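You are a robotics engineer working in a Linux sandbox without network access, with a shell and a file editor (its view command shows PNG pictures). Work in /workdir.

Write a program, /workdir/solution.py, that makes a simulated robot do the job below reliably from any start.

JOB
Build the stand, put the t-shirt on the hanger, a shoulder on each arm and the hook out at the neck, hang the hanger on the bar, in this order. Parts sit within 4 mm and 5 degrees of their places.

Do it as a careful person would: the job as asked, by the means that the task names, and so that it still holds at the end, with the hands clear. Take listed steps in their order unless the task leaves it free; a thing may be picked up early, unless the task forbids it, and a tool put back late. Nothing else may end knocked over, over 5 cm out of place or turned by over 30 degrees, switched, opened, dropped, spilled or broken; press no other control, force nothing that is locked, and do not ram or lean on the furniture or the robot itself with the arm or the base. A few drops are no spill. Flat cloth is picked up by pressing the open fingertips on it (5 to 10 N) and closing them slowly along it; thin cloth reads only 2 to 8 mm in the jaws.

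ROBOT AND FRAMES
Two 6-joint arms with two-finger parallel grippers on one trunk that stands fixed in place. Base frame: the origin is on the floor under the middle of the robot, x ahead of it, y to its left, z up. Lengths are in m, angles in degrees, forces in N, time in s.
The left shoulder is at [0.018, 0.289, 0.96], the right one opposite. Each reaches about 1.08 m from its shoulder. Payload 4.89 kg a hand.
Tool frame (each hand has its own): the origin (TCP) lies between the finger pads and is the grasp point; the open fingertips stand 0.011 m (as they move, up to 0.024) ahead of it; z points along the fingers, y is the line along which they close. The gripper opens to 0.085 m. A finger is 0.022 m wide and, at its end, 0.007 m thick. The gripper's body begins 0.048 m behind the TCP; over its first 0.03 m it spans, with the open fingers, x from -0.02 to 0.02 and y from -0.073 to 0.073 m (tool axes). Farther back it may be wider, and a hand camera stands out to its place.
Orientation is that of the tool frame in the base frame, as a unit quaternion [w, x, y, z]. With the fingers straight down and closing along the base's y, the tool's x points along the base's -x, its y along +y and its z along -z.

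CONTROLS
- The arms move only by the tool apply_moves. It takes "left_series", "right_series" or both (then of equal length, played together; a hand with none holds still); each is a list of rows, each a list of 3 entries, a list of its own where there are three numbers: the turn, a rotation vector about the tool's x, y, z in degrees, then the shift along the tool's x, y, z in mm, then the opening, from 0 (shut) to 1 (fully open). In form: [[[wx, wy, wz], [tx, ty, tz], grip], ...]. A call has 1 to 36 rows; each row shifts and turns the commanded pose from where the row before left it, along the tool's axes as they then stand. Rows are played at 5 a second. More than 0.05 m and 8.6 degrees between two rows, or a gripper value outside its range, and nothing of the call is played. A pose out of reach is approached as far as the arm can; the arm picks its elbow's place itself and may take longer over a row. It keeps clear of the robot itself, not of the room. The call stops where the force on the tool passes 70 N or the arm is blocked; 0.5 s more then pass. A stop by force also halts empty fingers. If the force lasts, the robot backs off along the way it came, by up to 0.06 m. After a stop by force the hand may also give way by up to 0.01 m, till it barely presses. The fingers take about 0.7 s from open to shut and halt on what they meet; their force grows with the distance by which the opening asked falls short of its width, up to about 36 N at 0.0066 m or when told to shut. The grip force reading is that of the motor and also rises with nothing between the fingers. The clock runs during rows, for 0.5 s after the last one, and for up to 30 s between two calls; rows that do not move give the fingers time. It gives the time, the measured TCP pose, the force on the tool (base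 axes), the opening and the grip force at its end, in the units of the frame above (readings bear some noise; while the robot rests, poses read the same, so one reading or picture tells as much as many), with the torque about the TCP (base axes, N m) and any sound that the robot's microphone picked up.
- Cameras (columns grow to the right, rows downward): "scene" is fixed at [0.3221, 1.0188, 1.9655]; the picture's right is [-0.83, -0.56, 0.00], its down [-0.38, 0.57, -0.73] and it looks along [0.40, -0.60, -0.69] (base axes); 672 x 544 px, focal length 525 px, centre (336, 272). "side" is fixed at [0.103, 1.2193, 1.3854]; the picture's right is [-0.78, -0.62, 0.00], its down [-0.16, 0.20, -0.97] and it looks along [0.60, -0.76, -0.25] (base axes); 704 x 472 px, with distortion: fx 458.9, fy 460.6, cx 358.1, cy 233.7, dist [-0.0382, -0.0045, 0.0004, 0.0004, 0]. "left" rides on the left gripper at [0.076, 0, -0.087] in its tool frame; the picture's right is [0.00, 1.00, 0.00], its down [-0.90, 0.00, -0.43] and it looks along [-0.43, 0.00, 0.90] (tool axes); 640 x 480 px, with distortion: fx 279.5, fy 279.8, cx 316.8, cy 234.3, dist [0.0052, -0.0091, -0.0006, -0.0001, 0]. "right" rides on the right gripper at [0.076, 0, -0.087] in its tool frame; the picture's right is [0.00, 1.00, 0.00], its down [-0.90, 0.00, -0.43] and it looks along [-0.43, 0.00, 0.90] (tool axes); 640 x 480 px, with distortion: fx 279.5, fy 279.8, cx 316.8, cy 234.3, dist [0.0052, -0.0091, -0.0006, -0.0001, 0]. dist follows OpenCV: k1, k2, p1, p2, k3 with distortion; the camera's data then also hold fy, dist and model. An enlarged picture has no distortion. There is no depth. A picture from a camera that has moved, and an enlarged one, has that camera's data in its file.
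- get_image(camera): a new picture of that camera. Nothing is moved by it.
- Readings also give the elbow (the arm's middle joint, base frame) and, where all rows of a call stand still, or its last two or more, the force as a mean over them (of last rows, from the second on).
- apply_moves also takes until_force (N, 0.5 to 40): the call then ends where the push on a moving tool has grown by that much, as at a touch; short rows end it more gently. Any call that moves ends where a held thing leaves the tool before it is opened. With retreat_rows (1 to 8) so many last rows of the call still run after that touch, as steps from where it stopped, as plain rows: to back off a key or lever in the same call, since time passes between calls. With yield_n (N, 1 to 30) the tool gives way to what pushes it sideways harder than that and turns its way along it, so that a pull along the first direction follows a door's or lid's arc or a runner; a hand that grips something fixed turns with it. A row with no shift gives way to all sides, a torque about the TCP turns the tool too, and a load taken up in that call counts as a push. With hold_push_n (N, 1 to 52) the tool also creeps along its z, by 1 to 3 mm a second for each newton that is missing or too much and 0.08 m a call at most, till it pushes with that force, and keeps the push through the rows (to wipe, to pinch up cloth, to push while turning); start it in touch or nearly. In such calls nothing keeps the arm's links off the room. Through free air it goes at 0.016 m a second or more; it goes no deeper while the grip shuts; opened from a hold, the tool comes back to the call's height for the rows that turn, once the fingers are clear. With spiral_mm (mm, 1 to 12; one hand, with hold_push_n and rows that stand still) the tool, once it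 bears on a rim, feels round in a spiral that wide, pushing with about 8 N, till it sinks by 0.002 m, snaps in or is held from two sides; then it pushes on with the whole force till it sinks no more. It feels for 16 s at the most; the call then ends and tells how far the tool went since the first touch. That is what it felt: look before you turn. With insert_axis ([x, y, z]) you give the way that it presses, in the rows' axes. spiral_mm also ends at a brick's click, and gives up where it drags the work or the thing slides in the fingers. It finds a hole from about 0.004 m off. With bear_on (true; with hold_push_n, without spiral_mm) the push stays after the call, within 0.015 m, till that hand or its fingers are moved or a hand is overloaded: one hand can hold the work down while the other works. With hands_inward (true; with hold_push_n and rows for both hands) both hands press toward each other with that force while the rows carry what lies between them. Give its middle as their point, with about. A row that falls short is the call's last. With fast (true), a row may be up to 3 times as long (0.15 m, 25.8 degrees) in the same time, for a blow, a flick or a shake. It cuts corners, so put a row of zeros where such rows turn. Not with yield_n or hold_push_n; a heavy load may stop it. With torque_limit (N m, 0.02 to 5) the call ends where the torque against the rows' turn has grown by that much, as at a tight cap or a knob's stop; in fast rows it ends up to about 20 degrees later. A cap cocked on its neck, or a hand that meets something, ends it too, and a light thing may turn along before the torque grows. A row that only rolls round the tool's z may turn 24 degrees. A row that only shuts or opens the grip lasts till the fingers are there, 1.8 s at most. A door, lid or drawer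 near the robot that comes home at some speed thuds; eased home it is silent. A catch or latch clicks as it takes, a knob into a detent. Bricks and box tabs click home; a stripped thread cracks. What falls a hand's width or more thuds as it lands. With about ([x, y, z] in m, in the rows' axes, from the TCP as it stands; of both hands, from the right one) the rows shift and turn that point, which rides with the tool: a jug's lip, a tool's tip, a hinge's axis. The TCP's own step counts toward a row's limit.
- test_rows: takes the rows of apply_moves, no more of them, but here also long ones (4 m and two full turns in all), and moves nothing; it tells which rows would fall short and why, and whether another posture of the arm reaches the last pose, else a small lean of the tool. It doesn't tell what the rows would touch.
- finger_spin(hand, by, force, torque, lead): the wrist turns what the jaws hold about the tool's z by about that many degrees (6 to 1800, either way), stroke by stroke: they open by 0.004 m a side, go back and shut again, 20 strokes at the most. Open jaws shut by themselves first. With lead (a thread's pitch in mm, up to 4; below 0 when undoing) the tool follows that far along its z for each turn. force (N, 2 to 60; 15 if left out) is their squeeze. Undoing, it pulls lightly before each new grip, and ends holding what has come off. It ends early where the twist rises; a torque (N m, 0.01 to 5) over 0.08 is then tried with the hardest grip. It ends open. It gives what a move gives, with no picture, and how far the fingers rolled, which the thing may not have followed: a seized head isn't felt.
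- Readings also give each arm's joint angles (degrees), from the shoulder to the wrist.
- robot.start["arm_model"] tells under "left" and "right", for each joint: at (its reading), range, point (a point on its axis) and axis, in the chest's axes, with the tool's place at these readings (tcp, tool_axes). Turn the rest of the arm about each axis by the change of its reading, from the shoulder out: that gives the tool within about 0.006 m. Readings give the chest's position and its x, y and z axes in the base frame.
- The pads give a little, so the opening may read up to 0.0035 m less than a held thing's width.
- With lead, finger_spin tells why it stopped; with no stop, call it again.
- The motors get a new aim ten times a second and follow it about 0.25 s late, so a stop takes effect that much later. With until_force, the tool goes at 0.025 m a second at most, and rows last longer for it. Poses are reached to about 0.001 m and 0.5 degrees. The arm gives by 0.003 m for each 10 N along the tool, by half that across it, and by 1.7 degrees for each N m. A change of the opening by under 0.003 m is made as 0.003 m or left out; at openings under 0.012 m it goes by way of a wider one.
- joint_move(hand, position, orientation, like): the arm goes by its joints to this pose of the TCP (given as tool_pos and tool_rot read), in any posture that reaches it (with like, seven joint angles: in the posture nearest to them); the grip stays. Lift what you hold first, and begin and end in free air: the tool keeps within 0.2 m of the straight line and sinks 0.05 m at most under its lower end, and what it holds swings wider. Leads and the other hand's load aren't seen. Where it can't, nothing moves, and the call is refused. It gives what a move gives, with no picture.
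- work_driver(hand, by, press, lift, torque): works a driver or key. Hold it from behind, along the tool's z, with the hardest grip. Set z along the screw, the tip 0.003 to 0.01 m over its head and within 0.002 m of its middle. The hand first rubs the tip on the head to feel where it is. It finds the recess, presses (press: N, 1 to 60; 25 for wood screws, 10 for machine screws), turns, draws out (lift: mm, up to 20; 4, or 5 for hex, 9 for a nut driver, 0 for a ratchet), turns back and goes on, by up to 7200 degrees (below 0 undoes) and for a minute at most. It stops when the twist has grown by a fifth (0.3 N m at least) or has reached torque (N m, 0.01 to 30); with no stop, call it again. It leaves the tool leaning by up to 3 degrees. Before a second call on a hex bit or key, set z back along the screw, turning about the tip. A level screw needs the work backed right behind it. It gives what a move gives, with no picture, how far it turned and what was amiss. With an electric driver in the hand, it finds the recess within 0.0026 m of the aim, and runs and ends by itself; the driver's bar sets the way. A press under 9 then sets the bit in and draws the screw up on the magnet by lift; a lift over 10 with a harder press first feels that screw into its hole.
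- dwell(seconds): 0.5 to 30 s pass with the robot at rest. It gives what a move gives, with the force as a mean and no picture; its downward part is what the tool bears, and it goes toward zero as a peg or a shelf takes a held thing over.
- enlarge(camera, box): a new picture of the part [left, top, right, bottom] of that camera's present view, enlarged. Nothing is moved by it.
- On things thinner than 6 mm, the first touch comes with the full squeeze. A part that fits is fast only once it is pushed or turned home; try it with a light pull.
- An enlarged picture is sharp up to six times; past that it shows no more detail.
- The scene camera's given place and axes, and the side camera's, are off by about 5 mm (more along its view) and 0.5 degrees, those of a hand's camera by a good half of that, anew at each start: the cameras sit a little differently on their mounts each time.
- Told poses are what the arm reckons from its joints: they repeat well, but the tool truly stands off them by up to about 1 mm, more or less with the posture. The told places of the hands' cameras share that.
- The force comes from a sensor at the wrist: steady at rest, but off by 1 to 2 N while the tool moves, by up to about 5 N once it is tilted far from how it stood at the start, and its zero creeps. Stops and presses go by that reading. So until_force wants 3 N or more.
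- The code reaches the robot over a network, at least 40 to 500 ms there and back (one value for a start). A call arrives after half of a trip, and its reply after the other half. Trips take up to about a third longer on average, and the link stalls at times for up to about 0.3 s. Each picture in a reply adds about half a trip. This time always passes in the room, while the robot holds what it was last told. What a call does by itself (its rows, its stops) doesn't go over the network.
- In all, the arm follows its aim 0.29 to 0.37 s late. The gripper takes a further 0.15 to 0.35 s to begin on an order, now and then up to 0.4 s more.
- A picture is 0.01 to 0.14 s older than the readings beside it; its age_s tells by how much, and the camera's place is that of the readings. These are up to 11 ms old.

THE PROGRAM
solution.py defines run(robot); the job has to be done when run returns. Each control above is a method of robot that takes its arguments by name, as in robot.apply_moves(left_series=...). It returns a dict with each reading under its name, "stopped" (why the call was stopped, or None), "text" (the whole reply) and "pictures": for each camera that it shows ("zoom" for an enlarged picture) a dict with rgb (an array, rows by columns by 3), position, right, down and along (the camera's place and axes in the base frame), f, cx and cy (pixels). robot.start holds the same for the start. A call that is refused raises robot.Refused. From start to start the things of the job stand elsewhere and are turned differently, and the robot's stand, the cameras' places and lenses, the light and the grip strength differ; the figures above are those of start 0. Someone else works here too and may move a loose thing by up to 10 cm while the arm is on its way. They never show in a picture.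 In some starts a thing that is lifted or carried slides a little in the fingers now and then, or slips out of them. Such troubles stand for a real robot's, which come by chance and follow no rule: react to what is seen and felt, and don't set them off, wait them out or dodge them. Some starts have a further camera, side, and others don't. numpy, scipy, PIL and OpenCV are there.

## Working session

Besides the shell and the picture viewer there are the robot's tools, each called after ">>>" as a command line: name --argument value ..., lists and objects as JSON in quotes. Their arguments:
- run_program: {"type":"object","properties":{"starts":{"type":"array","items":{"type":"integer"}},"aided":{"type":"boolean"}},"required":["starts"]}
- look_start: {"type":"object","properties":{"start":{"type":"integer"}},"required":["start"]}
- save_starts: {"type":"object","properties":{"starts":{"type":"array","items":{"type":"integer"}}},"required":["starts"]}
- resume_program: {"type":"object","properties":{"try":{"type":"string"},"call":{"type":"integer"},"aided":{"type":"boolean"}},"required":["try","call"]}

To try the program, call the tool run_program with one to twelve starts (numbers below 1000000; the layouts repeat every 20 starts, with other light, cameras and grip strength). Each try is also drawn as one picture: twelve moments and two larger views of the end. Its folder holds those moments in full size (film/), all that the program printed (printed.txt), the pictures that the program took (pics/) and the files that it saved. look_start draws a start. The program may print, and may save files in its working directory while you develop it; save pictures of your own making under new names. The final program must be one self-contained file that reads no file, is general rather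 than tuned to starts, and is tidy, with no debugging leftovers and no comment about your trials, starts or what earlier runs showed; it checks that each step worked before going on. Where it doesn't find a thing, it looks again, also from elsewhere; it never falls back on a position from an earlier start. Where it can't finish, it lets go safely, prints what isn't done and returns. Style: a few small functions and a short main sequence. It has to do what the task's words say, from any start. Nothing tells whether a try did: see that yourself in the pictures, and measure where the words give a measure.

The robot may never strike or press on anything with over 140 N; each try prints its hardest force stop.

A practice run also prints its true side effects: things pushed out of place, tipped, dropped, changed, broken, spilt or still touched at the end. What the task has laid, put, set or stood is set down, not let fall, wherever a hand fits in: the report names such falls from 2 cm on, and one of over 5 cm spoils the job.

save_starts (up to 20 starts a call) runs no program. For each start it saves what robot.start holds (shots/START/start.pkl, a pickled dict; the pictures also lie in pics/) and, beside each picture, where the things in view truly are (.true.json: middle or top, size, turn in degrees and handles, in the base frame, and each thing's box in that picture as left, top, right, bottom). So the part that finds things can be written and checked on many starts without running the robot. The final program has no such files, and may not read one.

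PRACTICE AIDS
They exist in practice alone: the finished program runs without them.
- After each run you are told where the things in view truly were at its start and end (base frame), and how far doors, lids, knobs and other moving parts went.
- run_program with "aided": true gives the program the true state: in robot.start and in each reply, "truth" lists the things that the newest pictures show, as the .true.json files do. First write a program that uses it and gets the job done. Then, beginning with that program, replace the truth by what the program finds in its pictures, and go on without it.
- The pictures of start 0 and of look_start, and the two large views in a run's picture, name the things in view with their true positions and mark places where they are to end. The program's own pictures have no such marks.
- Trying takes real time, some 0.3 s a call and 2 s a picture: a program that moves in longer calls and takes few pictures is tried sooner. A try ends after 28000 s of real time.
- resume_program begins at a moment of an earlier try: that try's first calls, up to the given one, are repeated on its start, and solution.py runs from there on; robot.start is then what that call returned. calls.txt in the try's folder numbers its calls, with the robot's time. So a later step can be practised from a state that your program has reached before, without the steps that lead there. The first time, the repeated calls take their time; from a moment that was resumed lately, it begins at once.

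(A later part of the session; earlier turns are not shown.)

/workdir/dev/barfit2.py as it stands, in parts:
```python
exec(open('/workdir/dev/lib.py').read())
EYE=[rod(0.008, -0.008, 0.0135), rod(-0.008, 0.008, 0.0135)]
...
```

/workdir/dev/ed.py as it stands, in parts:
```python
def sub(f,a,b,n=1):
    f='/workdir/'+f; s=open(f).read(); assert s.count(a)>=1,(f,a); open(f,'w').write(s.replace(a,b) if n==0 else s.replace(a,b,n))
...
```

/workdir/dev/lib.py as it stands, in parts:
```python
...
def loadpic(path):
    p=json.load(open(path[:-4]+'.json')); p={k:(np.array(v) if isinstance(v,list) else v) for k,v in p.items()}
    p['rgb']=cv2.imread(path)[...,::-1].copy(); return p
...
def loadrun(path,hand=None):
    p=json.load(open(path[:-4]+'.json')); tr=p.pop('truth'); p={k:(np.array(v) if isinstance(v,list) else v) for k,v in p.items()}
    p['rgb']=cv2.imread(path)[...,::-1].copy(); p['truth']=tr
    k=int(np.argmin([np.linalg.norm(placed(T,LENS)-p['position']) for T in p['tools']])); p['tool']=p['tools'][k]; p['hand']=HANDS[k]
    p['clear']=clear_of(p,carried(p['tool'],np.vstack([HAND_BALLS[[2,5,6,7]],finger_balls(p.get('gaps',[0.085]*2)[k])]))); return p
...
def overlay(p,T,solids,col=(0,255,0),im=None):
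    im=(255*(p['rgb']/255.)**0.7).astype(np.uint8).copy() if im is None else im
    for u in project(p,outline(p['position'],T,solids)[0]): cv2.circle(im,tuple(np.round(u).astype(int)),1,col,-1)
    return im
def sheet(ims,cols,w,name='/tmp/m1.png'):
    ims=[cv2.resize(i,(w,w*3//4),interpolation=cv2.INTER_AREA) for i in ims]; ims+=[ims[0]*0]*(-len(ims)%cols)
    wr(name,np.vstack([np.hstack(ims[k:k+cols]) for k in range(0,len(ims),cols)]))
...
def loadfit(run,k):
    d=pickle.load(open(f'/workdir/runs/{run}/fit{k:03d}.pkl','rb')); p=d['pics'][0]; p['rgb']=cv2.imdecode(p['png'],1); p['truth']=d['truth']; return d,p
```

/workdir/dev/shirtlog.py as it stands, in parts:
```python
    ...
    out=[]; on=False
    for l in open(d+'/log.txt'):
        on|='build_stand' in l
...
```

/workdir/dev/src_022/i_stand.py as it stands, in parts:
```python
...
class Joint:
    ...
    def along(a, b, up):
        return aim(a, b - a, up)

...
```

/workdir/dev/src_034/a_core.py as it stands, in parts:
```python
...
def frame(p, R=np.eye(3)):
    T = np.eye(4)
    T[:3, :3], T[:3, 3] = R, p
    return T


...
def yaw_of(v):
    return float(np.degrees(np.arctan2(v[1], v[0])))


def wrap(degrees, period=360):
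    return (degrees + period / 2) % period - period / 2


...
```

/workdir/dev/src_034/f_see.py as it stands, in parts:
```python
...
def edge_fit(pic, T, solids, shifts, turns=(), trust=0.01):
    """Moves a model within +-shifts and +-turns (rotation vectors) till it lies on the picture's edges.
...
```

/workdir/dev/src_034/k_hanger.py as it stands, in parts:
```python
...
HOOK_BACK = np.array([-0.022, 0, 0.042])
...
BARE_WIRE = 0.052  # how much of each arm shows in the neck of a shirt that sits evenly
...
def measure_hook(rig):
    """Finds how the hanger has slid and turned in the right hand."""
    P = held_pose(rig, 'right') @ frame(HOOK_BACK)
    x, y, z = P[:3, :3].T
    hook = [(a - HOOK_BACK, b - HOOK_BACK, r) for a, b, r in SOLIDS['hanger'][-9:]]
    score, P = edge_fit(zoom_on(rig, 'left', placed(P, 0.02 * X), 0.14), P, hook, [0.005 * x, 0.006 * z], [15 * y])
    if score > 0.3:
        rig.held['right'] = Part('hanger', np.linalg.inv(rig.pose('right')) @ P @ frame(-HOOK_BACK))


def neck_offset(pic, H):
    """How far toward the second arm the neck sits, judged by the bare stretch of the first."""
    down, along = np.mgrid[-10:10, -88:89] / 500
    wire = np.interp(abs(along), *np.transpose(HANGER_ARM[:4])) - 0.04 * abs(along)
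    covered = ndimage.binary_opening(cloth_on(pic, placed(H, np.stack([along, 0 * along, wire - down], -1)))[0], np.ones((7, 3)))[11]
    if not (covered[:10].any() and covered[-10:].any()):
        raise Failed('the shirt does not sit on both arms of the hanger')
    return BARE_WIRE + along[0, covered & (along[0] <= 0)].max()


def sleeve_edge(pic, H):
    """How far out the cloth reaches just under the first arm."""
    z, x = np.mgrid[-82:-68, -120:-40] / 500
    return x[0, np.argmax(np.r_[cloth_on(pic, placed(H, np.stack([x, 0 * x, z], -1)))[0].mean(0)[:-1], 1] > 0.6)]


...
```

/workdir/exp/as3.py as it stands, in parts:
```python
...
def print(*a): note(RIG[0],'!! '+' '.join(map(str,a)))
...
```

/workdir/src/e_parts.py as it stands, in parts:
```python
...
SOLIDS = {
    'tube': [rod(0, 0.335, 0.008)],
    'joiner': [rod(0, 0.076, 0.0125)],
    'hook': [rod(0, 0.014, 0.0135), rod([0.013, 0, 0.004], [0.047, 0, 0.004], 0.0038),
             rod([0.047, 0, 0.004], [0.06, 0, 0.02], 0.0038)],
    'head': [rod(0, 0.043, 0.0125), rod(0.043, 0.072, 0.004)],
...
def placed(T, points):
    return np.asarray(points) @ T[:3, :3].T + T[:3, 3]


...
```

View /tmp/m1.png

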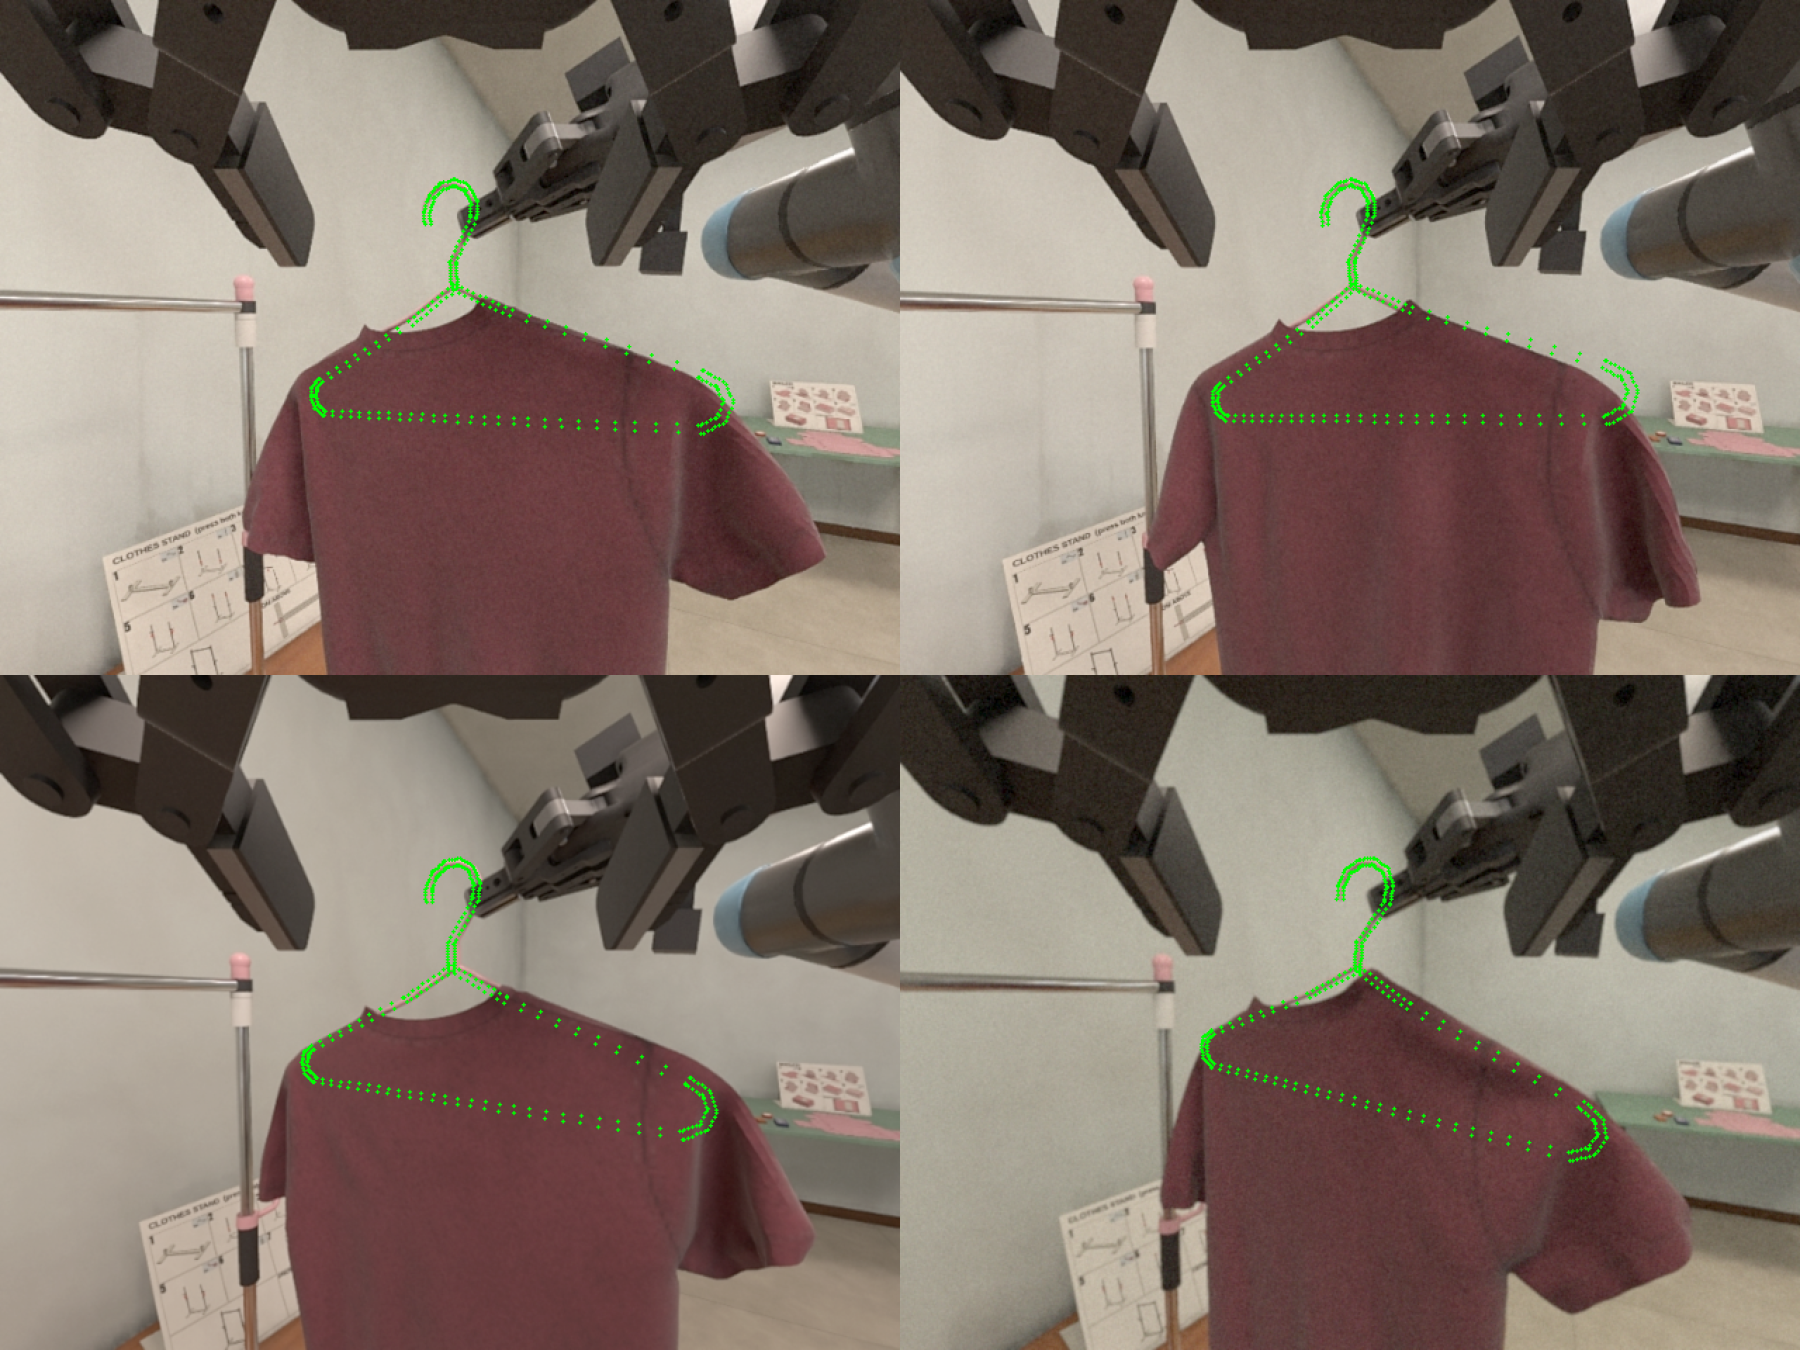

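```bash
cd /workdir && cat > /tmp/t1.py <<'E'
exec(open('dev/lib.py').read())
import re
def rv(A,B): return np.degrees(Rotation.from_matrix(A[:3,:3].T@B[:3,:3]).as_rotvec()).round(1)
hook=[(a-HOOK_BACK,b-HOOK_BACK,r) for a,b,r in SOLIDS['hanger'][-9:]]
neck=hook+[(np.array([0,0,-0.011])-HOOK_BACK,np.array([s*0.024,0,-0.024])-HOOK_BACK,0.0025) for s in (1,-1)]
for d in sorted(glob.glob('runs/03[04]_*')):
    ks=[int(m) for m in re.findall(r'measure_hook.*#(\d+):',open(d+'/log.txt').read())]
    T0=None
    for k in ks[:2]:
        D,p=loadfit(d[5:],k)
        if T0 is None: T0=np.linalg.inv(D['tools'][1])@D['T']
        P=D['tools'][1]@T0; x,y,z=P[:3,:3].T
        t=[t for t in (p['truth'] or []) if t['name']=='hanger']
        out=f"{d[-3:]} {k} old {D['score']:.2f} {rv(P,D['R'])[1]}"
        for sol in (hook,):
            t0=time.time(); s,R=edge_fit(p,P,sol,[0.005*x,0.006*z],[10*y,15*z])
            out+=f" | {s:.2f} {rv(P,R)} [{((R-P)[:3,3]@P[:3,:3]*1000).round(1)}] {time.time()-t0:.1f}s"
        if t:
            H=P@frame(-HOOK_BACK); c=(t[0]['centre']-placed(H,[0,0,-.024]))@H[:3,:3]
            out+=f" true c {(c*1000).round(0)} dyaw {wrap(t[0]['yaw']-yaw_of(-H[:3,0])):.0f} tilt {t[0]['tilt']}"
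            H=R@frame(-HOOK_BACK); out+=f" res {((t[0]['centre']-placed(H,[0,0,-.024]))@H[:3,:3]*1000).round(0)}"
        print(out)
E
python3 /tmp/t1.py
```

```text
300 132 old 0.61 -2.6 | 0.61 [-0.  -2.7 -0.4] [[-1.7  0.  -5.1]] 0.2s true c [ 3. -0. -1.] dyaw 2 tilt 4 res [ 1. -0.  3.]
300 133 old 0.61 -3.2 | 0.63 [ 0.  -2.5 -1.1] [[-1.7 -0.  -5.1]] 0.2s true c [ 2.  0. -1.] dyaw 1 tilt 4 res [1. 0. 3.]
301 127 old 0.56 -1.9 | 0.61 [ 0.  -2.7  2.7] [[-1.5  0.  -3.2]] 0.2s true c [ 3.  0. -1.] dyaw 4 tilt 4 res [ 1. -1.  2.]
301 128 old 0.61 -3.6 | 0.62 [ 0.  -2.8  2. ] [[-1.6 -0.  -3.2]] 0.2s true c [ 3.  0. -0.] dyaw 3 tilt 4 res [ 1. -1.  2.]
302 144 old 0.57 -3.4 | 0.57 [ 0.  -3.2 -0.9] [[-1.6  0.  -5. ]] 0.2s true c [ 3. -1. -2.] dyaw 1 tilt 4 res [ 1. -1.  1.]
302 145 old 0.58 -2.4 | 0.59 [-0.  -1.6 -3.1] [[-0.6 -0.  -4.6]] 0.2s true c [ 3. -1. -2.] dyaw 1 tilt 4 res [2. 0. 2.]
303 141 old 0.62 -2.6 | 0.63 [-0.  -2.  -0.3] [[-1.7 -0.  -4.2]] 0.2s true c [ 2. -0. -1.] dyaw 2 tilt 4 res [ 2. -0.  2.]
303 142 old 0.63 -2.4 | 0.63 [ 0.  -2.1 -0.3] [[-0.8  0.  -4.5]] 0.2s true c [ 3. -0. -1.] dyaw 1 tilt 4 res [2. 0. 2.]
304 125 old 0.61 -3.5 | 0.63 [-0.  -2.8 -1.4] [[-1.2  0.  -5. ]] 0.2s true c [ 3. -3. -1.] dyaw 1 tilt 4 res [ 1. -2.  3.]
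304 126 old 0.62 -3.0 | 0.62 [-0.  -2.  -2.7] [[-0.1  0.  -5.6]] 0.2s true c [ 3. -3. -1.] dyaw 1 tilt 4 res [ 1. -2.  3.]
306 134 old 0.49 3.5 | 0.66 [-0.   4.5  6.1] [[ 3.4 -0.  -1.7]] 0.2s true c [-1.  0. -2.] dyaw 8 tilt 3 res [ 0. -2.  1.]
307 126 old 0.60 -1.5 | 0.66 [-0.  -1.4  2.2] [[ 0.3 -0.  -2.7]] 0.2s true c [ 2. -1. -1.] dyaw 4 tilt 3 res [ 1. -1.  1.]
307 127 old 0.65 -1.4 | 0.65 [-0.  -1.6  1.9] [[ 0.4  0.  -3. ]] 0.2s true c [ 2. -0. -2.] dyaw 3 tilt 3 res [ 0. -1.  1.]
309 150 old 0.58 -3.1 | 0.59 [ 0.  -3.4  1.5] [[-1.5 -0.  -5.7]] 0.2s true c [ 4. -1. -1.] dyaw 4 tilt 5 res [ 1. -1.  3.]
309 151 old 0.62 -3.5 | 0.62 [-0.  -3.3 -0.1] [[-1.1 -0.  -5.5]] 0.2s true c [ 4. -1. -1.] dyaw 3 tilt 4 res [ 1. -1.  3.]
310 123 old 0.62 -2.1 | 0.64 [ 0.  -3.4 -0.1] [[-0.6 -0.  -4.1]] 0.2s true c [ 3.  1. -1.] dyaw 1 tilt 4 res [-0.  1.  2.]
310 124 old 0.66 -3.5 | 0.66 [-0.  -3.4 -1.2] [[-0.2 -0.  -4. ]] 0.1s true c [ 3.  1. -1.] dyaw 0 tilt 4 res [-0.  1.  2.]
314 151 old 0.62 -2.7 | 0.63 [ 0.  -2.5  0.6] [[ 0.2  0.  -3.5]] 0.2s
314 152 old 0.65 -2.8 | 0.64 [-0.  -2.7  0.4] [[ 0.3  0.  -3.8]] 0.2s
316 133 old 0.63 -1.6 | 0.63 [-0.  -1.6  0.8] [[-1.8  0.  -3.7]] 0.2s
316 134 old 0.65 -2.0 | 0.64 [ 0.  -1.7 -0.4] [[-1.3  0.  -3.9]] 0.2s
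317 127 old 0.55 -4.6 | 0.62 [ 0.  -3.4 -2.7] [[-1.7 -0.  -5.2]] 0.2s
317 128 old 0.59 -4.6 | 0.64 [-0.  -3.6 -2.6] [[-1.4 -0.  -5.3]] 0.2s
318 132 old 0.59 -1.4 | 0.63 [ 0.  -3.2  2.7] [[ 0.1  0.  -4.3]] 0.2s
318 133 old 0.60 -1.6 | 0.64 [-0.  -3.1  2.7] [[ 1.7  0.  -5.7]] 0.1s
319 150 old 0.56 -1.3 | 0.62 [-0.  -2.8  2.6] [[ 0.5 -0.  -4.2]] 0.2s
319 151 old 0.61 -1.8 | 0.65 [ 0.  -2.   1.7] [[-0.2 -0.  -3.2]] 0.2s
325 140 old 0.50 0.3 | 0.63 [0.  3.5 6.2] [[ 1.3 -0.  -4.1]] 0.1s
328 135 old 0.58 0.3 | 0.63 [ 0.  -1.2  2.8] [[ 0.  -0.  -2.7]] 0.2s
328 136 old 0.61 -2.1 | 0.64 [ 0.  -2.1  1.6] [[ 0.1 -0.  -3.4]] 0.2s
331 124 old 0.52 4.9 | 0.67 [-0.   5.2  7.4] [[ 2.7 -0.  -0.3]] 0.1s
331 125 old 0.53 6.9 | 0.68 [-0.   4.7  6.4] [[ 2.9  0.  -0.6]] 0.1s
```

```bash
cd /workdir && cat > /tmp/e.py <<'E'
exec(open('dev/ed.py').read()); K='src/k_hanger.py'
sub(K,"[0.005 * x, 0.006 * z], [15 * y])","[0.005 * x, 0.006 * z], [12 * y, 15 * z])")
sub(K,"""np.ones((7, 3)))[11]
    if not (covered[:10].any() and covered[-10:].any()):""","""np.ones((7, 3)))
    if not (covered[:, :10].any() and covered[:, -10:].any()):""")
sub(K,"along[0, covered & (along[0] <= 0)].max()","along[0, covered[11] & (along[0] <= 0)].max(initial=-BARE_WIRE)")
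E
python3 /tmp/e.py; cat > /tmp/t1.py <<'E'
exec(open('dev/lib.py').read())
import re
hook=[(a-HOOK_BACK,b-HOOK_BACK,r) for a,b,r in SOLIDS['hanger'][-9:]]
ims=[]
for d in sorted(glob.glob('runs/03[04]_*')):
    ks=[int(m) for m in re.findall(r'measure_hook.*#(\d+):',open(d+'/log.txt').read())]
    T0=None; out=d[-3:]
    for k,f in zip(ks,sorted(glob.glob(d+'/*_z.png'))):
        D,p=loadfit(d[5:],k)
        if T0 is None: T0=np.linalg.inv(D['tools'][1])@D['T']
        P=D['tools'][1]@T0; x,y,z=P[:3,:3].T
        s,R=edge_fit(p,P,hook,[0.005*x,0.006*z],[12*y,15*z]); T0=np.linalg.inv(D['tools'][1])@R
        H=R@frame(-HOOK_BACK); q=loadrun(f); t=[t for t in (q['truth'] or []) if t['name']=='t-shirt']
        out+=f" | {s:.2f} off {neck_offset(q,q['H'])*1000:.0f} -> {neck_offset(q,H)*1000:.0f} true {t and round((t[0]['neck']-H[:3,3])@H[:3,0]*1000)} edge {sleeve_edge(q,q['H'])*1000:.0f} -> {sleeve_edge(q,H)*1000:.0f}"
        if d[-3:] in('331','325','306'): ims.append(overlay(q,H,SOLIDS['hanger'])[::-1,::-1])
    if ks: print(out)
sheet(ims,2,640)
E
python3 /tmp/t1.py
```

```text
300 | 0.61 off 46 -> 46 true 56 edge -228 -> -228 | 0.64 off 20 -> 20 true 21 edge -226 -> -222 | 0.65 off 12 -> 12 true 9 edge -222 -> -216
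301 | 0.61 off 28 -> 30 true 35 edge -222 -> -224 | 0.64 off 12 -> 14 true 13 edge -222 -> -216
302 | 0.57 off 32 -> 32 true 38 edge -236 -> -236 | 0.59 off 24 -> 24 true 24 edge -218 -> -216 | 0.59 off 8 -> 8 true 4 edge -222 -> -214
303 | 0.63 off 40 -> 40 true 50 edge -230 -> -228 | 0.63 off 22 -> 22 true 22 edge -226 -> -230 | 0.64 off 10 -> 10 true 7 edge -224 -> -222
304 | 0.61 off 36 -> 38 true 46 edge -238 -> -226 | 0.63 off 24 -> 24 true 24 edge -228 -> -228 | 0.65 off 12 -> 12 true 10 edge -230 -> -224
306 | 0.66 off 0 -> 0 true -7 edge -202 -> -198
307 | 0.66 off 34 -> 34 true 34 edge -240 -> -240 | 0.67 off 20 -> 20 true 20 edge -226 -> -226 | 0.67 off 12 -> 14 true 12 edge -216 -> -216
309 | 0.59 off 22 -> 22 true 29 edge -226 -> -226 | 0.63 off 20 -> 20 true 21 edge -224 -> -224 | 0.62 off 12 -> 12 true 10 edge -224 -> -222
310 | 0.64 off 40 -> 40 true 48 edge -228 -> -234 | 0.67 off 20 -> 20 true 19 edge -232 -> -230 | 0.67 off 12 -> 12 true 10 edge -220 -> -220
314 | 0.63 off 34 -> 36 true [] edge -228 -> -226 | 0.65 off 20 -> 20 true [] edge -228 -> -228 | 0.66 off 12 -> 12 true [] edge -218 -> -218
316 | 0.63 off 26 -> 26 true [] edge -228 -> -228 | 0.64 off 20 -> 20 true [] edge -218 -> -220 | 0.64 off 8 -> 6 true [] edge -214 -> -216
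317 | 0.62 off 46 -> 46 true [] edge -230 -> -226 | 0.66 off 20 -> 20 true [] edge -240 -> -234 | 0.63 off 14 -> 14 true [] edge -226 -> -216
318 | 0.63 off 38 -> 36 true [] edge -214 -> -224 | 0.65 off 8 -> 8 true [] edge -218 -> -224
319 | 0.62 off 30 -> 28 true [] edge -224 -> -230 | 0.65 off 22 -> 22 true [] edge -210 -> -212 | 0.62 off 6 -> 4 true [] edge -208 -> -214
325 | 0.63 off 14 -> 20 true [] edge -224 -> -206
328 | 0.63 off 30 -> 30 true [] edge -204 -> -212 | 0.64 off 0 -> 0 true [] edge -214 -> -214
331 | 0.67 off 30 -> 32 true [] edge -208 -> -208 | 0.69 off 16 -> 16 true [] edge -192 -> -202
```

View /tmp/m1.png

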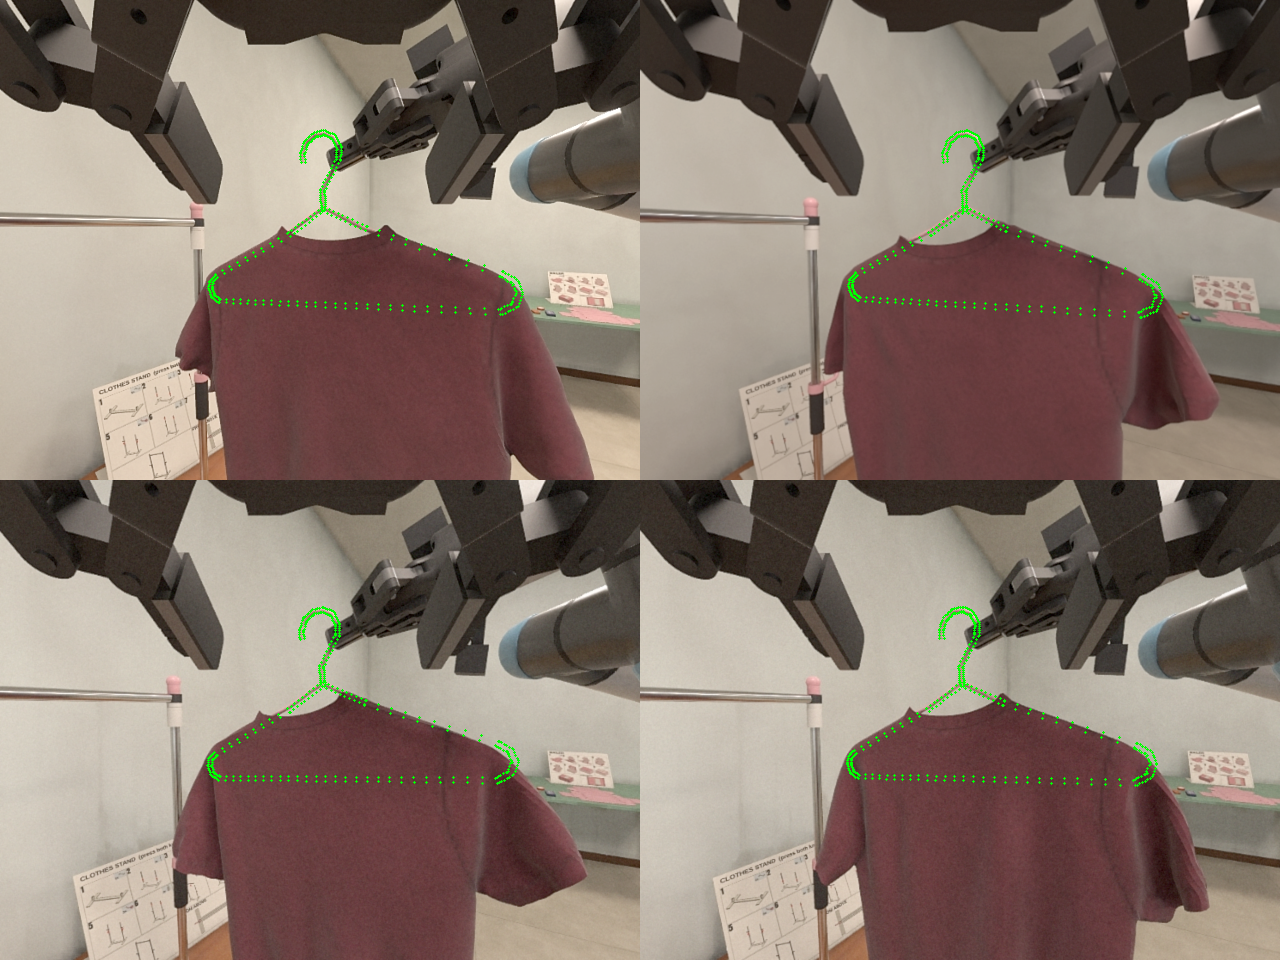

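```bash
cd /workdir && tail -5 runs/034_start331/log.txt | cut -c1-400; tail -14 runs/034_start331/calls.txt | cut -c1-300; ls runs/034_start331/film; ls runs/034_start331/*.png | head -40
```

```text
[23:58:59 t=1076.8] off 0.030 true None edge -0.208 
[00:01:23 t=1091.1] measure_hook [0.6,-0.0,-0.0] [ 0.   1.9 -0. ] gaps 0.0848 0.0047 neckR [None] tcp [-39,-0,40] FL [-1.78 -2.5  -2.72] #125:53
[00:01:26 t=1091.1] !! the shirt does not sit on both arms of the hanger; not done: put the shirt on the hanger, hang the hanger on the bar, set the loaded stand true 
[00:03:38 t=1101.7]    stop None ['heard: thud'] 
[00:05:41 t=1112.3] state  
431 1082.9 s apply_moves
432 1086.6 s apply_moves
433 1088.6 s apply_moves
434 1091.1 s apply_moves
435 1091.3 s enlarge
436 1091.8 s get_image
437 1095.6 s apply_moves
438 1100.0 s apply_moves
439 1101.7 s apply_moves
440 1103.1 s apply_moves
441 1106.0 s apply_moves
442 1107.2 s apply_moves
443 1108.7 s apply_moves
444 1112.3 s apply_moves
00_0s.png
01_44s.png
02_87s.png
03_138s.png
04_196s.png
05_279s.png
06_429s.png
07_599s.png
08_783s.png
09_921s.png
10_980s.png
11_1112s.png
runs/034_start331/0929_build_stand_scene.png
runs/034_start331/0929_true_up_scene.png
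runs/034_start331/0934_heap0.png
runs/034_start331/0934_heap1.png
runs/034_start331/0961_neck.png
runs/034_start331/0962_neck.png
runs/034_start331/0964_neck.png
runs/034_start331/0971_neck.png
runs/034_start331/0973_neck.png
runs/034_start331/0975_neck.png
runs/034_start331/0982_pinch_collar_right.png
runs/034_start331/0994_lay_down_right.png
runs/034_start331/1043_stretch_right.png
runs/034_start331/1043_thread_far.png
runs/034_start331/1056_lift_shirt_far.png
runs/034_start331/1077_z.png
runs/034_start331/1091_z.png
runs/034_start331/film.png
runs/034_start331/miss204.png
```

```bash
cd /workdir && for n in 312 313 314 315 319 322; do echo "== $n"; grep -n -B3 -A4 -m1 "thud\|left the\|slip" runs/034_start$n/log.txt | cut -c1-420; done
```

```text
== 312
29-[23:06:19 t=440.3]   pecks -10.1 
30-[23:06:47 t=462.1] == left hook unseen home z 1.1081 F [ 2.9  0.9 -0.6]
31-[23:07:02 t=478.4] pick left hook 0.94 err unseen gap 0.0268 
32:[23:07:07 t=482.2]    stop stopped in row 15 (left hand): the held thing left the tool; the commanded pose is now the measured one ['heard: thud'] 
33-[23:07:07 t=482.2] travel left to [0.66 0.01 1.14] [ 20.34  20.22  72.54 109.64  78.87 147.24] at [ 18.2  25.7  79.3 108.8  86.5  79.1]: 'clock: 482.2\nleft_tool_pos: [0.6579, 0.0673, 1.007]\nleft_tool_rot: [-0.001, -0.506, 0.861, -0.044]\nleft_force: [-0.1, -0.1, -0.1]\nleft_torque: [0.0, 0.02, 0.01]\nleft_finger_gap: 0.0\nleft_grip_force: 26.9\nleft_joint angles: [18.2, 25.7, 0.0, 79.3, 108.8, 86.5, 79.1]\nleft_
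34-[23:07:07 t=482.2] !! the left hand did not get there: stopped in row 15 (left hand): the held thing left the tool; the commanded pose is now the measured one; trying again 
35-[23:07:32 t=506.3]   not at its place: hook unseen found 0 
36-[23:07:58 t=531.8]   not at its place: hook unseen found 0 
== 313
26-[23:04:58 t=361.7]   pecks -10.5 
27-[23:05:08 t=369.1] == right tube unseen home z 1.0740 F [0.4 4.4 0.3]
28-[23:05:21 t=382.7] pick right hook 0.88 err unseen gap 0.027 
29:[23:05:23 t=384.7]    stop stopped in row 6 (right hand): the held thing left the tool; the commanded pose is now the measured one [] 
30-[23:05:23 t=384.7] travel right to [ 0.66 -0.    1.14] [ 20.49  20.44  72.05 109.26  79.02 -32.79] at [ 22.3  25.9  82.9 124.9  87.6  -5.9]: 'clock: 384.7\nleft_tool_pos: [0.4993, 0.4996, 1.1193]\nleft_tool_rot: [0.173, -0.001, 0.985, -0.001]\nleft_force: [-1.0, 0.1, 0.6]\nleft_torque: [-0.02, -0.13, 0.01]\nleft_finger_gap: 0.0851\nleft_grip_force: 0.0\nleft_joint angles: [-34.1, -20.0, 0.0, 116.1, 112.8, 79.0, -3
31-[23:05:23 t=384.7] !! the right hand did not get there: stopped in row 6 (right hand): the held thing left the tool; the commanded pose is now the measured one; trying again 
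32-[23:05:26 t=388.3]    stop None ['heard: thud, thud, thud, thud'] 
33-[23:05:58 t=423.1] pick right hook 0.91 err unseen gap 0.0274 
== 314
19-[23:03:17 t=244.7]   pecks -9.8 
20-[23:03:24 t=252.2] == left joiner unseen home z 1.0320 F [1.8 0.2 1.1]
21-[23:03:37 t=268.6] pick right joiner 0.83 err unseen gap 0.0247 #44:89
22:[23:03:39 t=270.4]    stop stopped in row 6 (right hand): the held thing left the tool; the commanded pose is now the measured one ['heard: thud'] 
23-[23:03:39 t=270.4] travel right to [ 0.82 -0.14  1.16] [  8.18  24.27  75.05 138.73  82.37  -9.42] at [  8.5  26.9  85.4 151.6  81.7  -9.9]: 'clock: 270.4\nleft_tool_pos: [0.4997, 0.4981, 1.1214]\nleft_tool_rot: [0.172, -0.004, 0.985, 0.002]\nleft_force: [2.1, -0.4, 1.3]\nleft_torque: [0.05, 0.33, 0.01]\nleft_finger_gap: 0.0445\nleft_grip_force: 0.0\nleft_joint angles: [-33.6, -20.1, 0.0, 115.8, 112.7, 79.5, -31.6
24-[23:03:39 t=270.4] !! the right hand did not get there: stopped in row 6 (right hand): the held thing left the tool; the commanded pose is now the measured one; trying again 
25-[23:04:18 t=314.3] pick right joiner 0.95 err unseen gap 0.0231 
26-[23:04:35 t=330.4] travel left to [ 0.6  -0.09  1.02] [  48.87   63.19   69.47  244.94  150.19 -104.43] at [  34.     0.2   91.5  238.2  152.3 -100.9]: 'clock: 330.4\nleft_tool_pos: [0.4134, 0.2786, 1.522]\nleft_tool_rot: [0.601, 0.038, 0.552, 0.577]\nleft_force: [5.0, 3.5, 1.1]\nleft_torque: [0.1, -0.2, 0.01]\nleft_finger_gap: 0.0853\nleft_grip_force: 0.1\nleft_joint angles: [34.0, 0.2, 0.0, 91.5, 238.2, 152.3, -
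== 315
36-[23:07:30 t=483.8]   pecks -10.6 
37-[23:07:56 t=504.7] == right hook unseen home z 1.1091 F [ 0.3 -2.   1.4]
38-[23:08:09 t=519.0] pick right head 0.84 err unseen gap 0.0249 
39:[23:08:10 t=520.6]    stop stopped in row 5 (right hand): the held thing left the tool; the commanded pose is now the measured one ['heard: thud'] 
40-[23:08:10 t=520.6] travel right to [ 0.66 -0.    1.15] [ 23.47  23.34  64.66 102.32  87.11 -11.06] at [ 20.3  24.3  82.9 121.8  87.2 -11.4]: 'clock: 520.6\nleft_tool_pos: [0.5, 0.4992, 1.1187]\nleft_tool_rot: [0.175, -0.001, 0.985, -0.001]\nleft_force: [0.7, 0.7, 1.0]\nleft_torque: [-0.09, 0.15, -0.04]\nleft_finger_gap: 0.0847\nleft_grip_force: 0.2\nleft_joint angles: [-34.1, -20.1, 0.0, 116.3, 113.1, 78.7, -32.3]
41-[23:08:10 t=520.6] !! the right hand did not get there: stopped in row 5 (right hand): the held thing left the tool; the commanded pose is now the measured one; trying again 
42-[23:08:13 t=524.2]    stop None ['heard: thud, thud'] 
43-[23:08:45 t=558.0] pick right head 0.82 err unseen gap 0.0249 
== 319
51-[23:12:55 t=779.0]   mouth [2.7,-1.3,-1.2] end [15.0,0.3,-5.5] 0.8deg #111:74 60 75 63 83 77 93 84
52-[23:13:03 t=786.0]   pecks -9.9 
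53-[23:13:08 t=789.0]   pecks -5.5 dT [-0.02 -0.06 -0.09] 
54:[23:13:34 t=816.6]    stop stopped in row 5 (left hand): the held thing left the tool; the commanded pose is now the measured one [] home z 1.4164 F [ 1.1 -0.5  0.8]
55-[23:13:34 t=816.6] pick left knob 0.93 err unseen gap 0.0 
56-[23:13:34 t=816.6] !! the knob slipped; trying again 
57-[23:14:12 t=856.0] pick left knob 0.93 err unseen gap 0.0244 
58-[23:14:26 t=867.3]   mouth [2.9,1.2,0.3] end [1.3,-0.8,-2.1] 0.7deg #119:72 58 69 66 90 76 92 80
== 322
15-[23:01:39 t=183.6]   not at its place: joiner unseen found 0 #28:51
16-[23:01:42 t=185.1]   not at its place: joiner unseen found 0 #29:49
17-[23:01:52 t=196.7] pick right joiner 0.84 err unseen gap 0.0232 #30:90
18:[23:01:55 t=199.2]    stop stopped in row 9 (right hand): the held thing left the tool; the commanded pose is now the measured one ['heard: thud'] 
19-[23:01:55 t=199.2] travel right to [ 0.81 -0.29  1.16] [ -2.62  18.19  83.45 140.91  81.87  -9.51] at [ -2.6  17.8  84.  141.4  82.1  -9.2]: 'clock: 199.2\nleft_tool_pos: [0.4988, 0.4988, 1.1202]\nleft_tool_rot: [0.172, -0.001, 0.985, -0.002]\nleft_force: [-0.3, -1.0, 0.4]\nleft_torque: [0.13, 0.05, 0.04]\nleft_finger_gap: 0.0439\nleft_grip_force: 0.0\nleft_joint angles: [-34.1, -20.0, 0.0, 115.9, 112.3, 78.9, -32
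20-[23:01:55 t=199.2] !! the right hand did not get there: stopped in row 9 (right hand): the held thing left the tool; the commanded pose is now the measured one; trying again 
21-[23:02:22 t=223.2]   not at its place: joiner unseen found 1 
22-[23:02:59 t=261.2] pick right joiner 0.67 err unseen gap 0.02 #31:73
```

```bash
cd /workdir && sed -n '12,60p' runs/034_start322/log.txt | cut -c1-200; ls runs/034_start322/pics | grep png | sed -n '20,100p' | tr '\n' ' '; ls runs/034_start322/*.png
```

```text
[23:01:15 t=161.4]   mouth [-0.3,-0.0,-1.3] end [0.7,-0.1,0.3] 0.4deg #20:85 55 87 62 96 96 96 97
[23:01:26 t=171.1]   pecks -11.4 
[23:01:34 t=177.9] == left joiner unseen home z 1.0325 F [-0.1 -0.7  2.4]
[23:01:39 t=183.6]   not at its place: joiner unseen found 0 #28:51
[23:01:42 t=185.1]   not at its place: joiner unseen found 0 #29:49
[23:01:52 t=196.7] pick right joiner 0.84 err unseen gap 0.0232 #30:90
[23:01:55 t=199.2]    stop stopped in row 9 (right hand): the held thing left the tool; the commanded pose is now the measured one ['heard: thud'] 
[23:01:55 t=199.2] travel right to [ 0.81 -0.29  1.16] [ -2.62  18.19  83.45 140.91  81.87  -9.51] at [ -2.6  17.8  84.  141.4  82.1  -9.2]: 'clock: 199.2\nleft_tool_pos: [0.4988, 0.4988, 1.1202]\nlef
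[23:01:55 t=199.2] !! the right hand did not get there: stopped in row 9 (right hand): the held thing left the tool; the commanded pose is now the measured one; trying again 
[23:02:22 t=223.2]   not at its place: joiner unseen found 1 
[23:02:59 t=261.2] pick right joiner 0.67 err unseen gap 0.02 #31:73
[23:02:59 t=261.2] !! the right hand missed the joiner; trying again 
[23:03:33 t=299.7] pick right joiner 0.69 err unseen gap 0.02 #32:75
[23:03:33 t=299.7] !! the right hand missed the joiner; trying again 
[23:04:06 t=337.2] pick right joiner 0.95 err unseen gap 0.0472 
[23:04:06 t=337.2] !! something is in the way to the joiner; trying again 
[23:04:34 t=363.8]   not at its place: joiner unseen found 1 #33:17 61
[23:05:10 t=401.4] pick right joiner 0.67 err unseen gap 0.02 #35:73
[23:05:10 t=401.4] !! the right hand missed the joiner; trying again 
[23:05:43 t=437.9] pick right joiner 0.69 err unseen gap 0.02 #36:75
[23:05:43 t=437.9] !! the right hand missed the joiner; not done: build the stand, put the shirt on the hanger, hang the hanger on the bar, set the loaded stand true 
[23:05:49 t=446.6] state  
110_zoom.png 111_right.png 112_zoom.png 114_zoom.png 115_right.png 116_zoom.png 118_zoom.png 128_left.png 130_left.png 133_right.png 135_right.png 139_zoom.png 140_right.png 141_zoom.png 143_zoom.png 147_left.png 149_left.png 152_right.png 155_right.png 158_zoom.png 167_left.png 169_left.png 173_right.png 175_right.png 179_zoom.png 188_left.png 190_left.png 193_right.png 195_right.png 199_zoom.png 206_left.png 208_left.png 211_right.png 213_right.png 217_zoom.png 218_right.png 219_zoom.png 221_zoom.png 224_left.png 226_left.png 229_right.png 231_right.png 235_zoom.png 244_left.png 246_left.png 249_right.png 251_right.png 255_zoom.png runs/034_start322/film.png
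runs/034_start322/miss184.png
runs/034_start322/miss185.png
runs/034_start322/miss223.png
runs/034_start322/miss364.png
```

```bash
cd /workdir && cat > /tmp/t1.py <<'E'
exec(open('dev/lib.py').read())
d='runs/034_start322/pics/'
sheet([255*(loadpic(d+n+'.png')['rgb']/255.)**0.7 for n in '110_zoom 114_zoom 133_right 135_right 139_zoom 158_zoom 199_zoom 217_zoom 211_right'.split()],3,620)
E
python3 /tmp/t1.py
```

```text
(no output)
```

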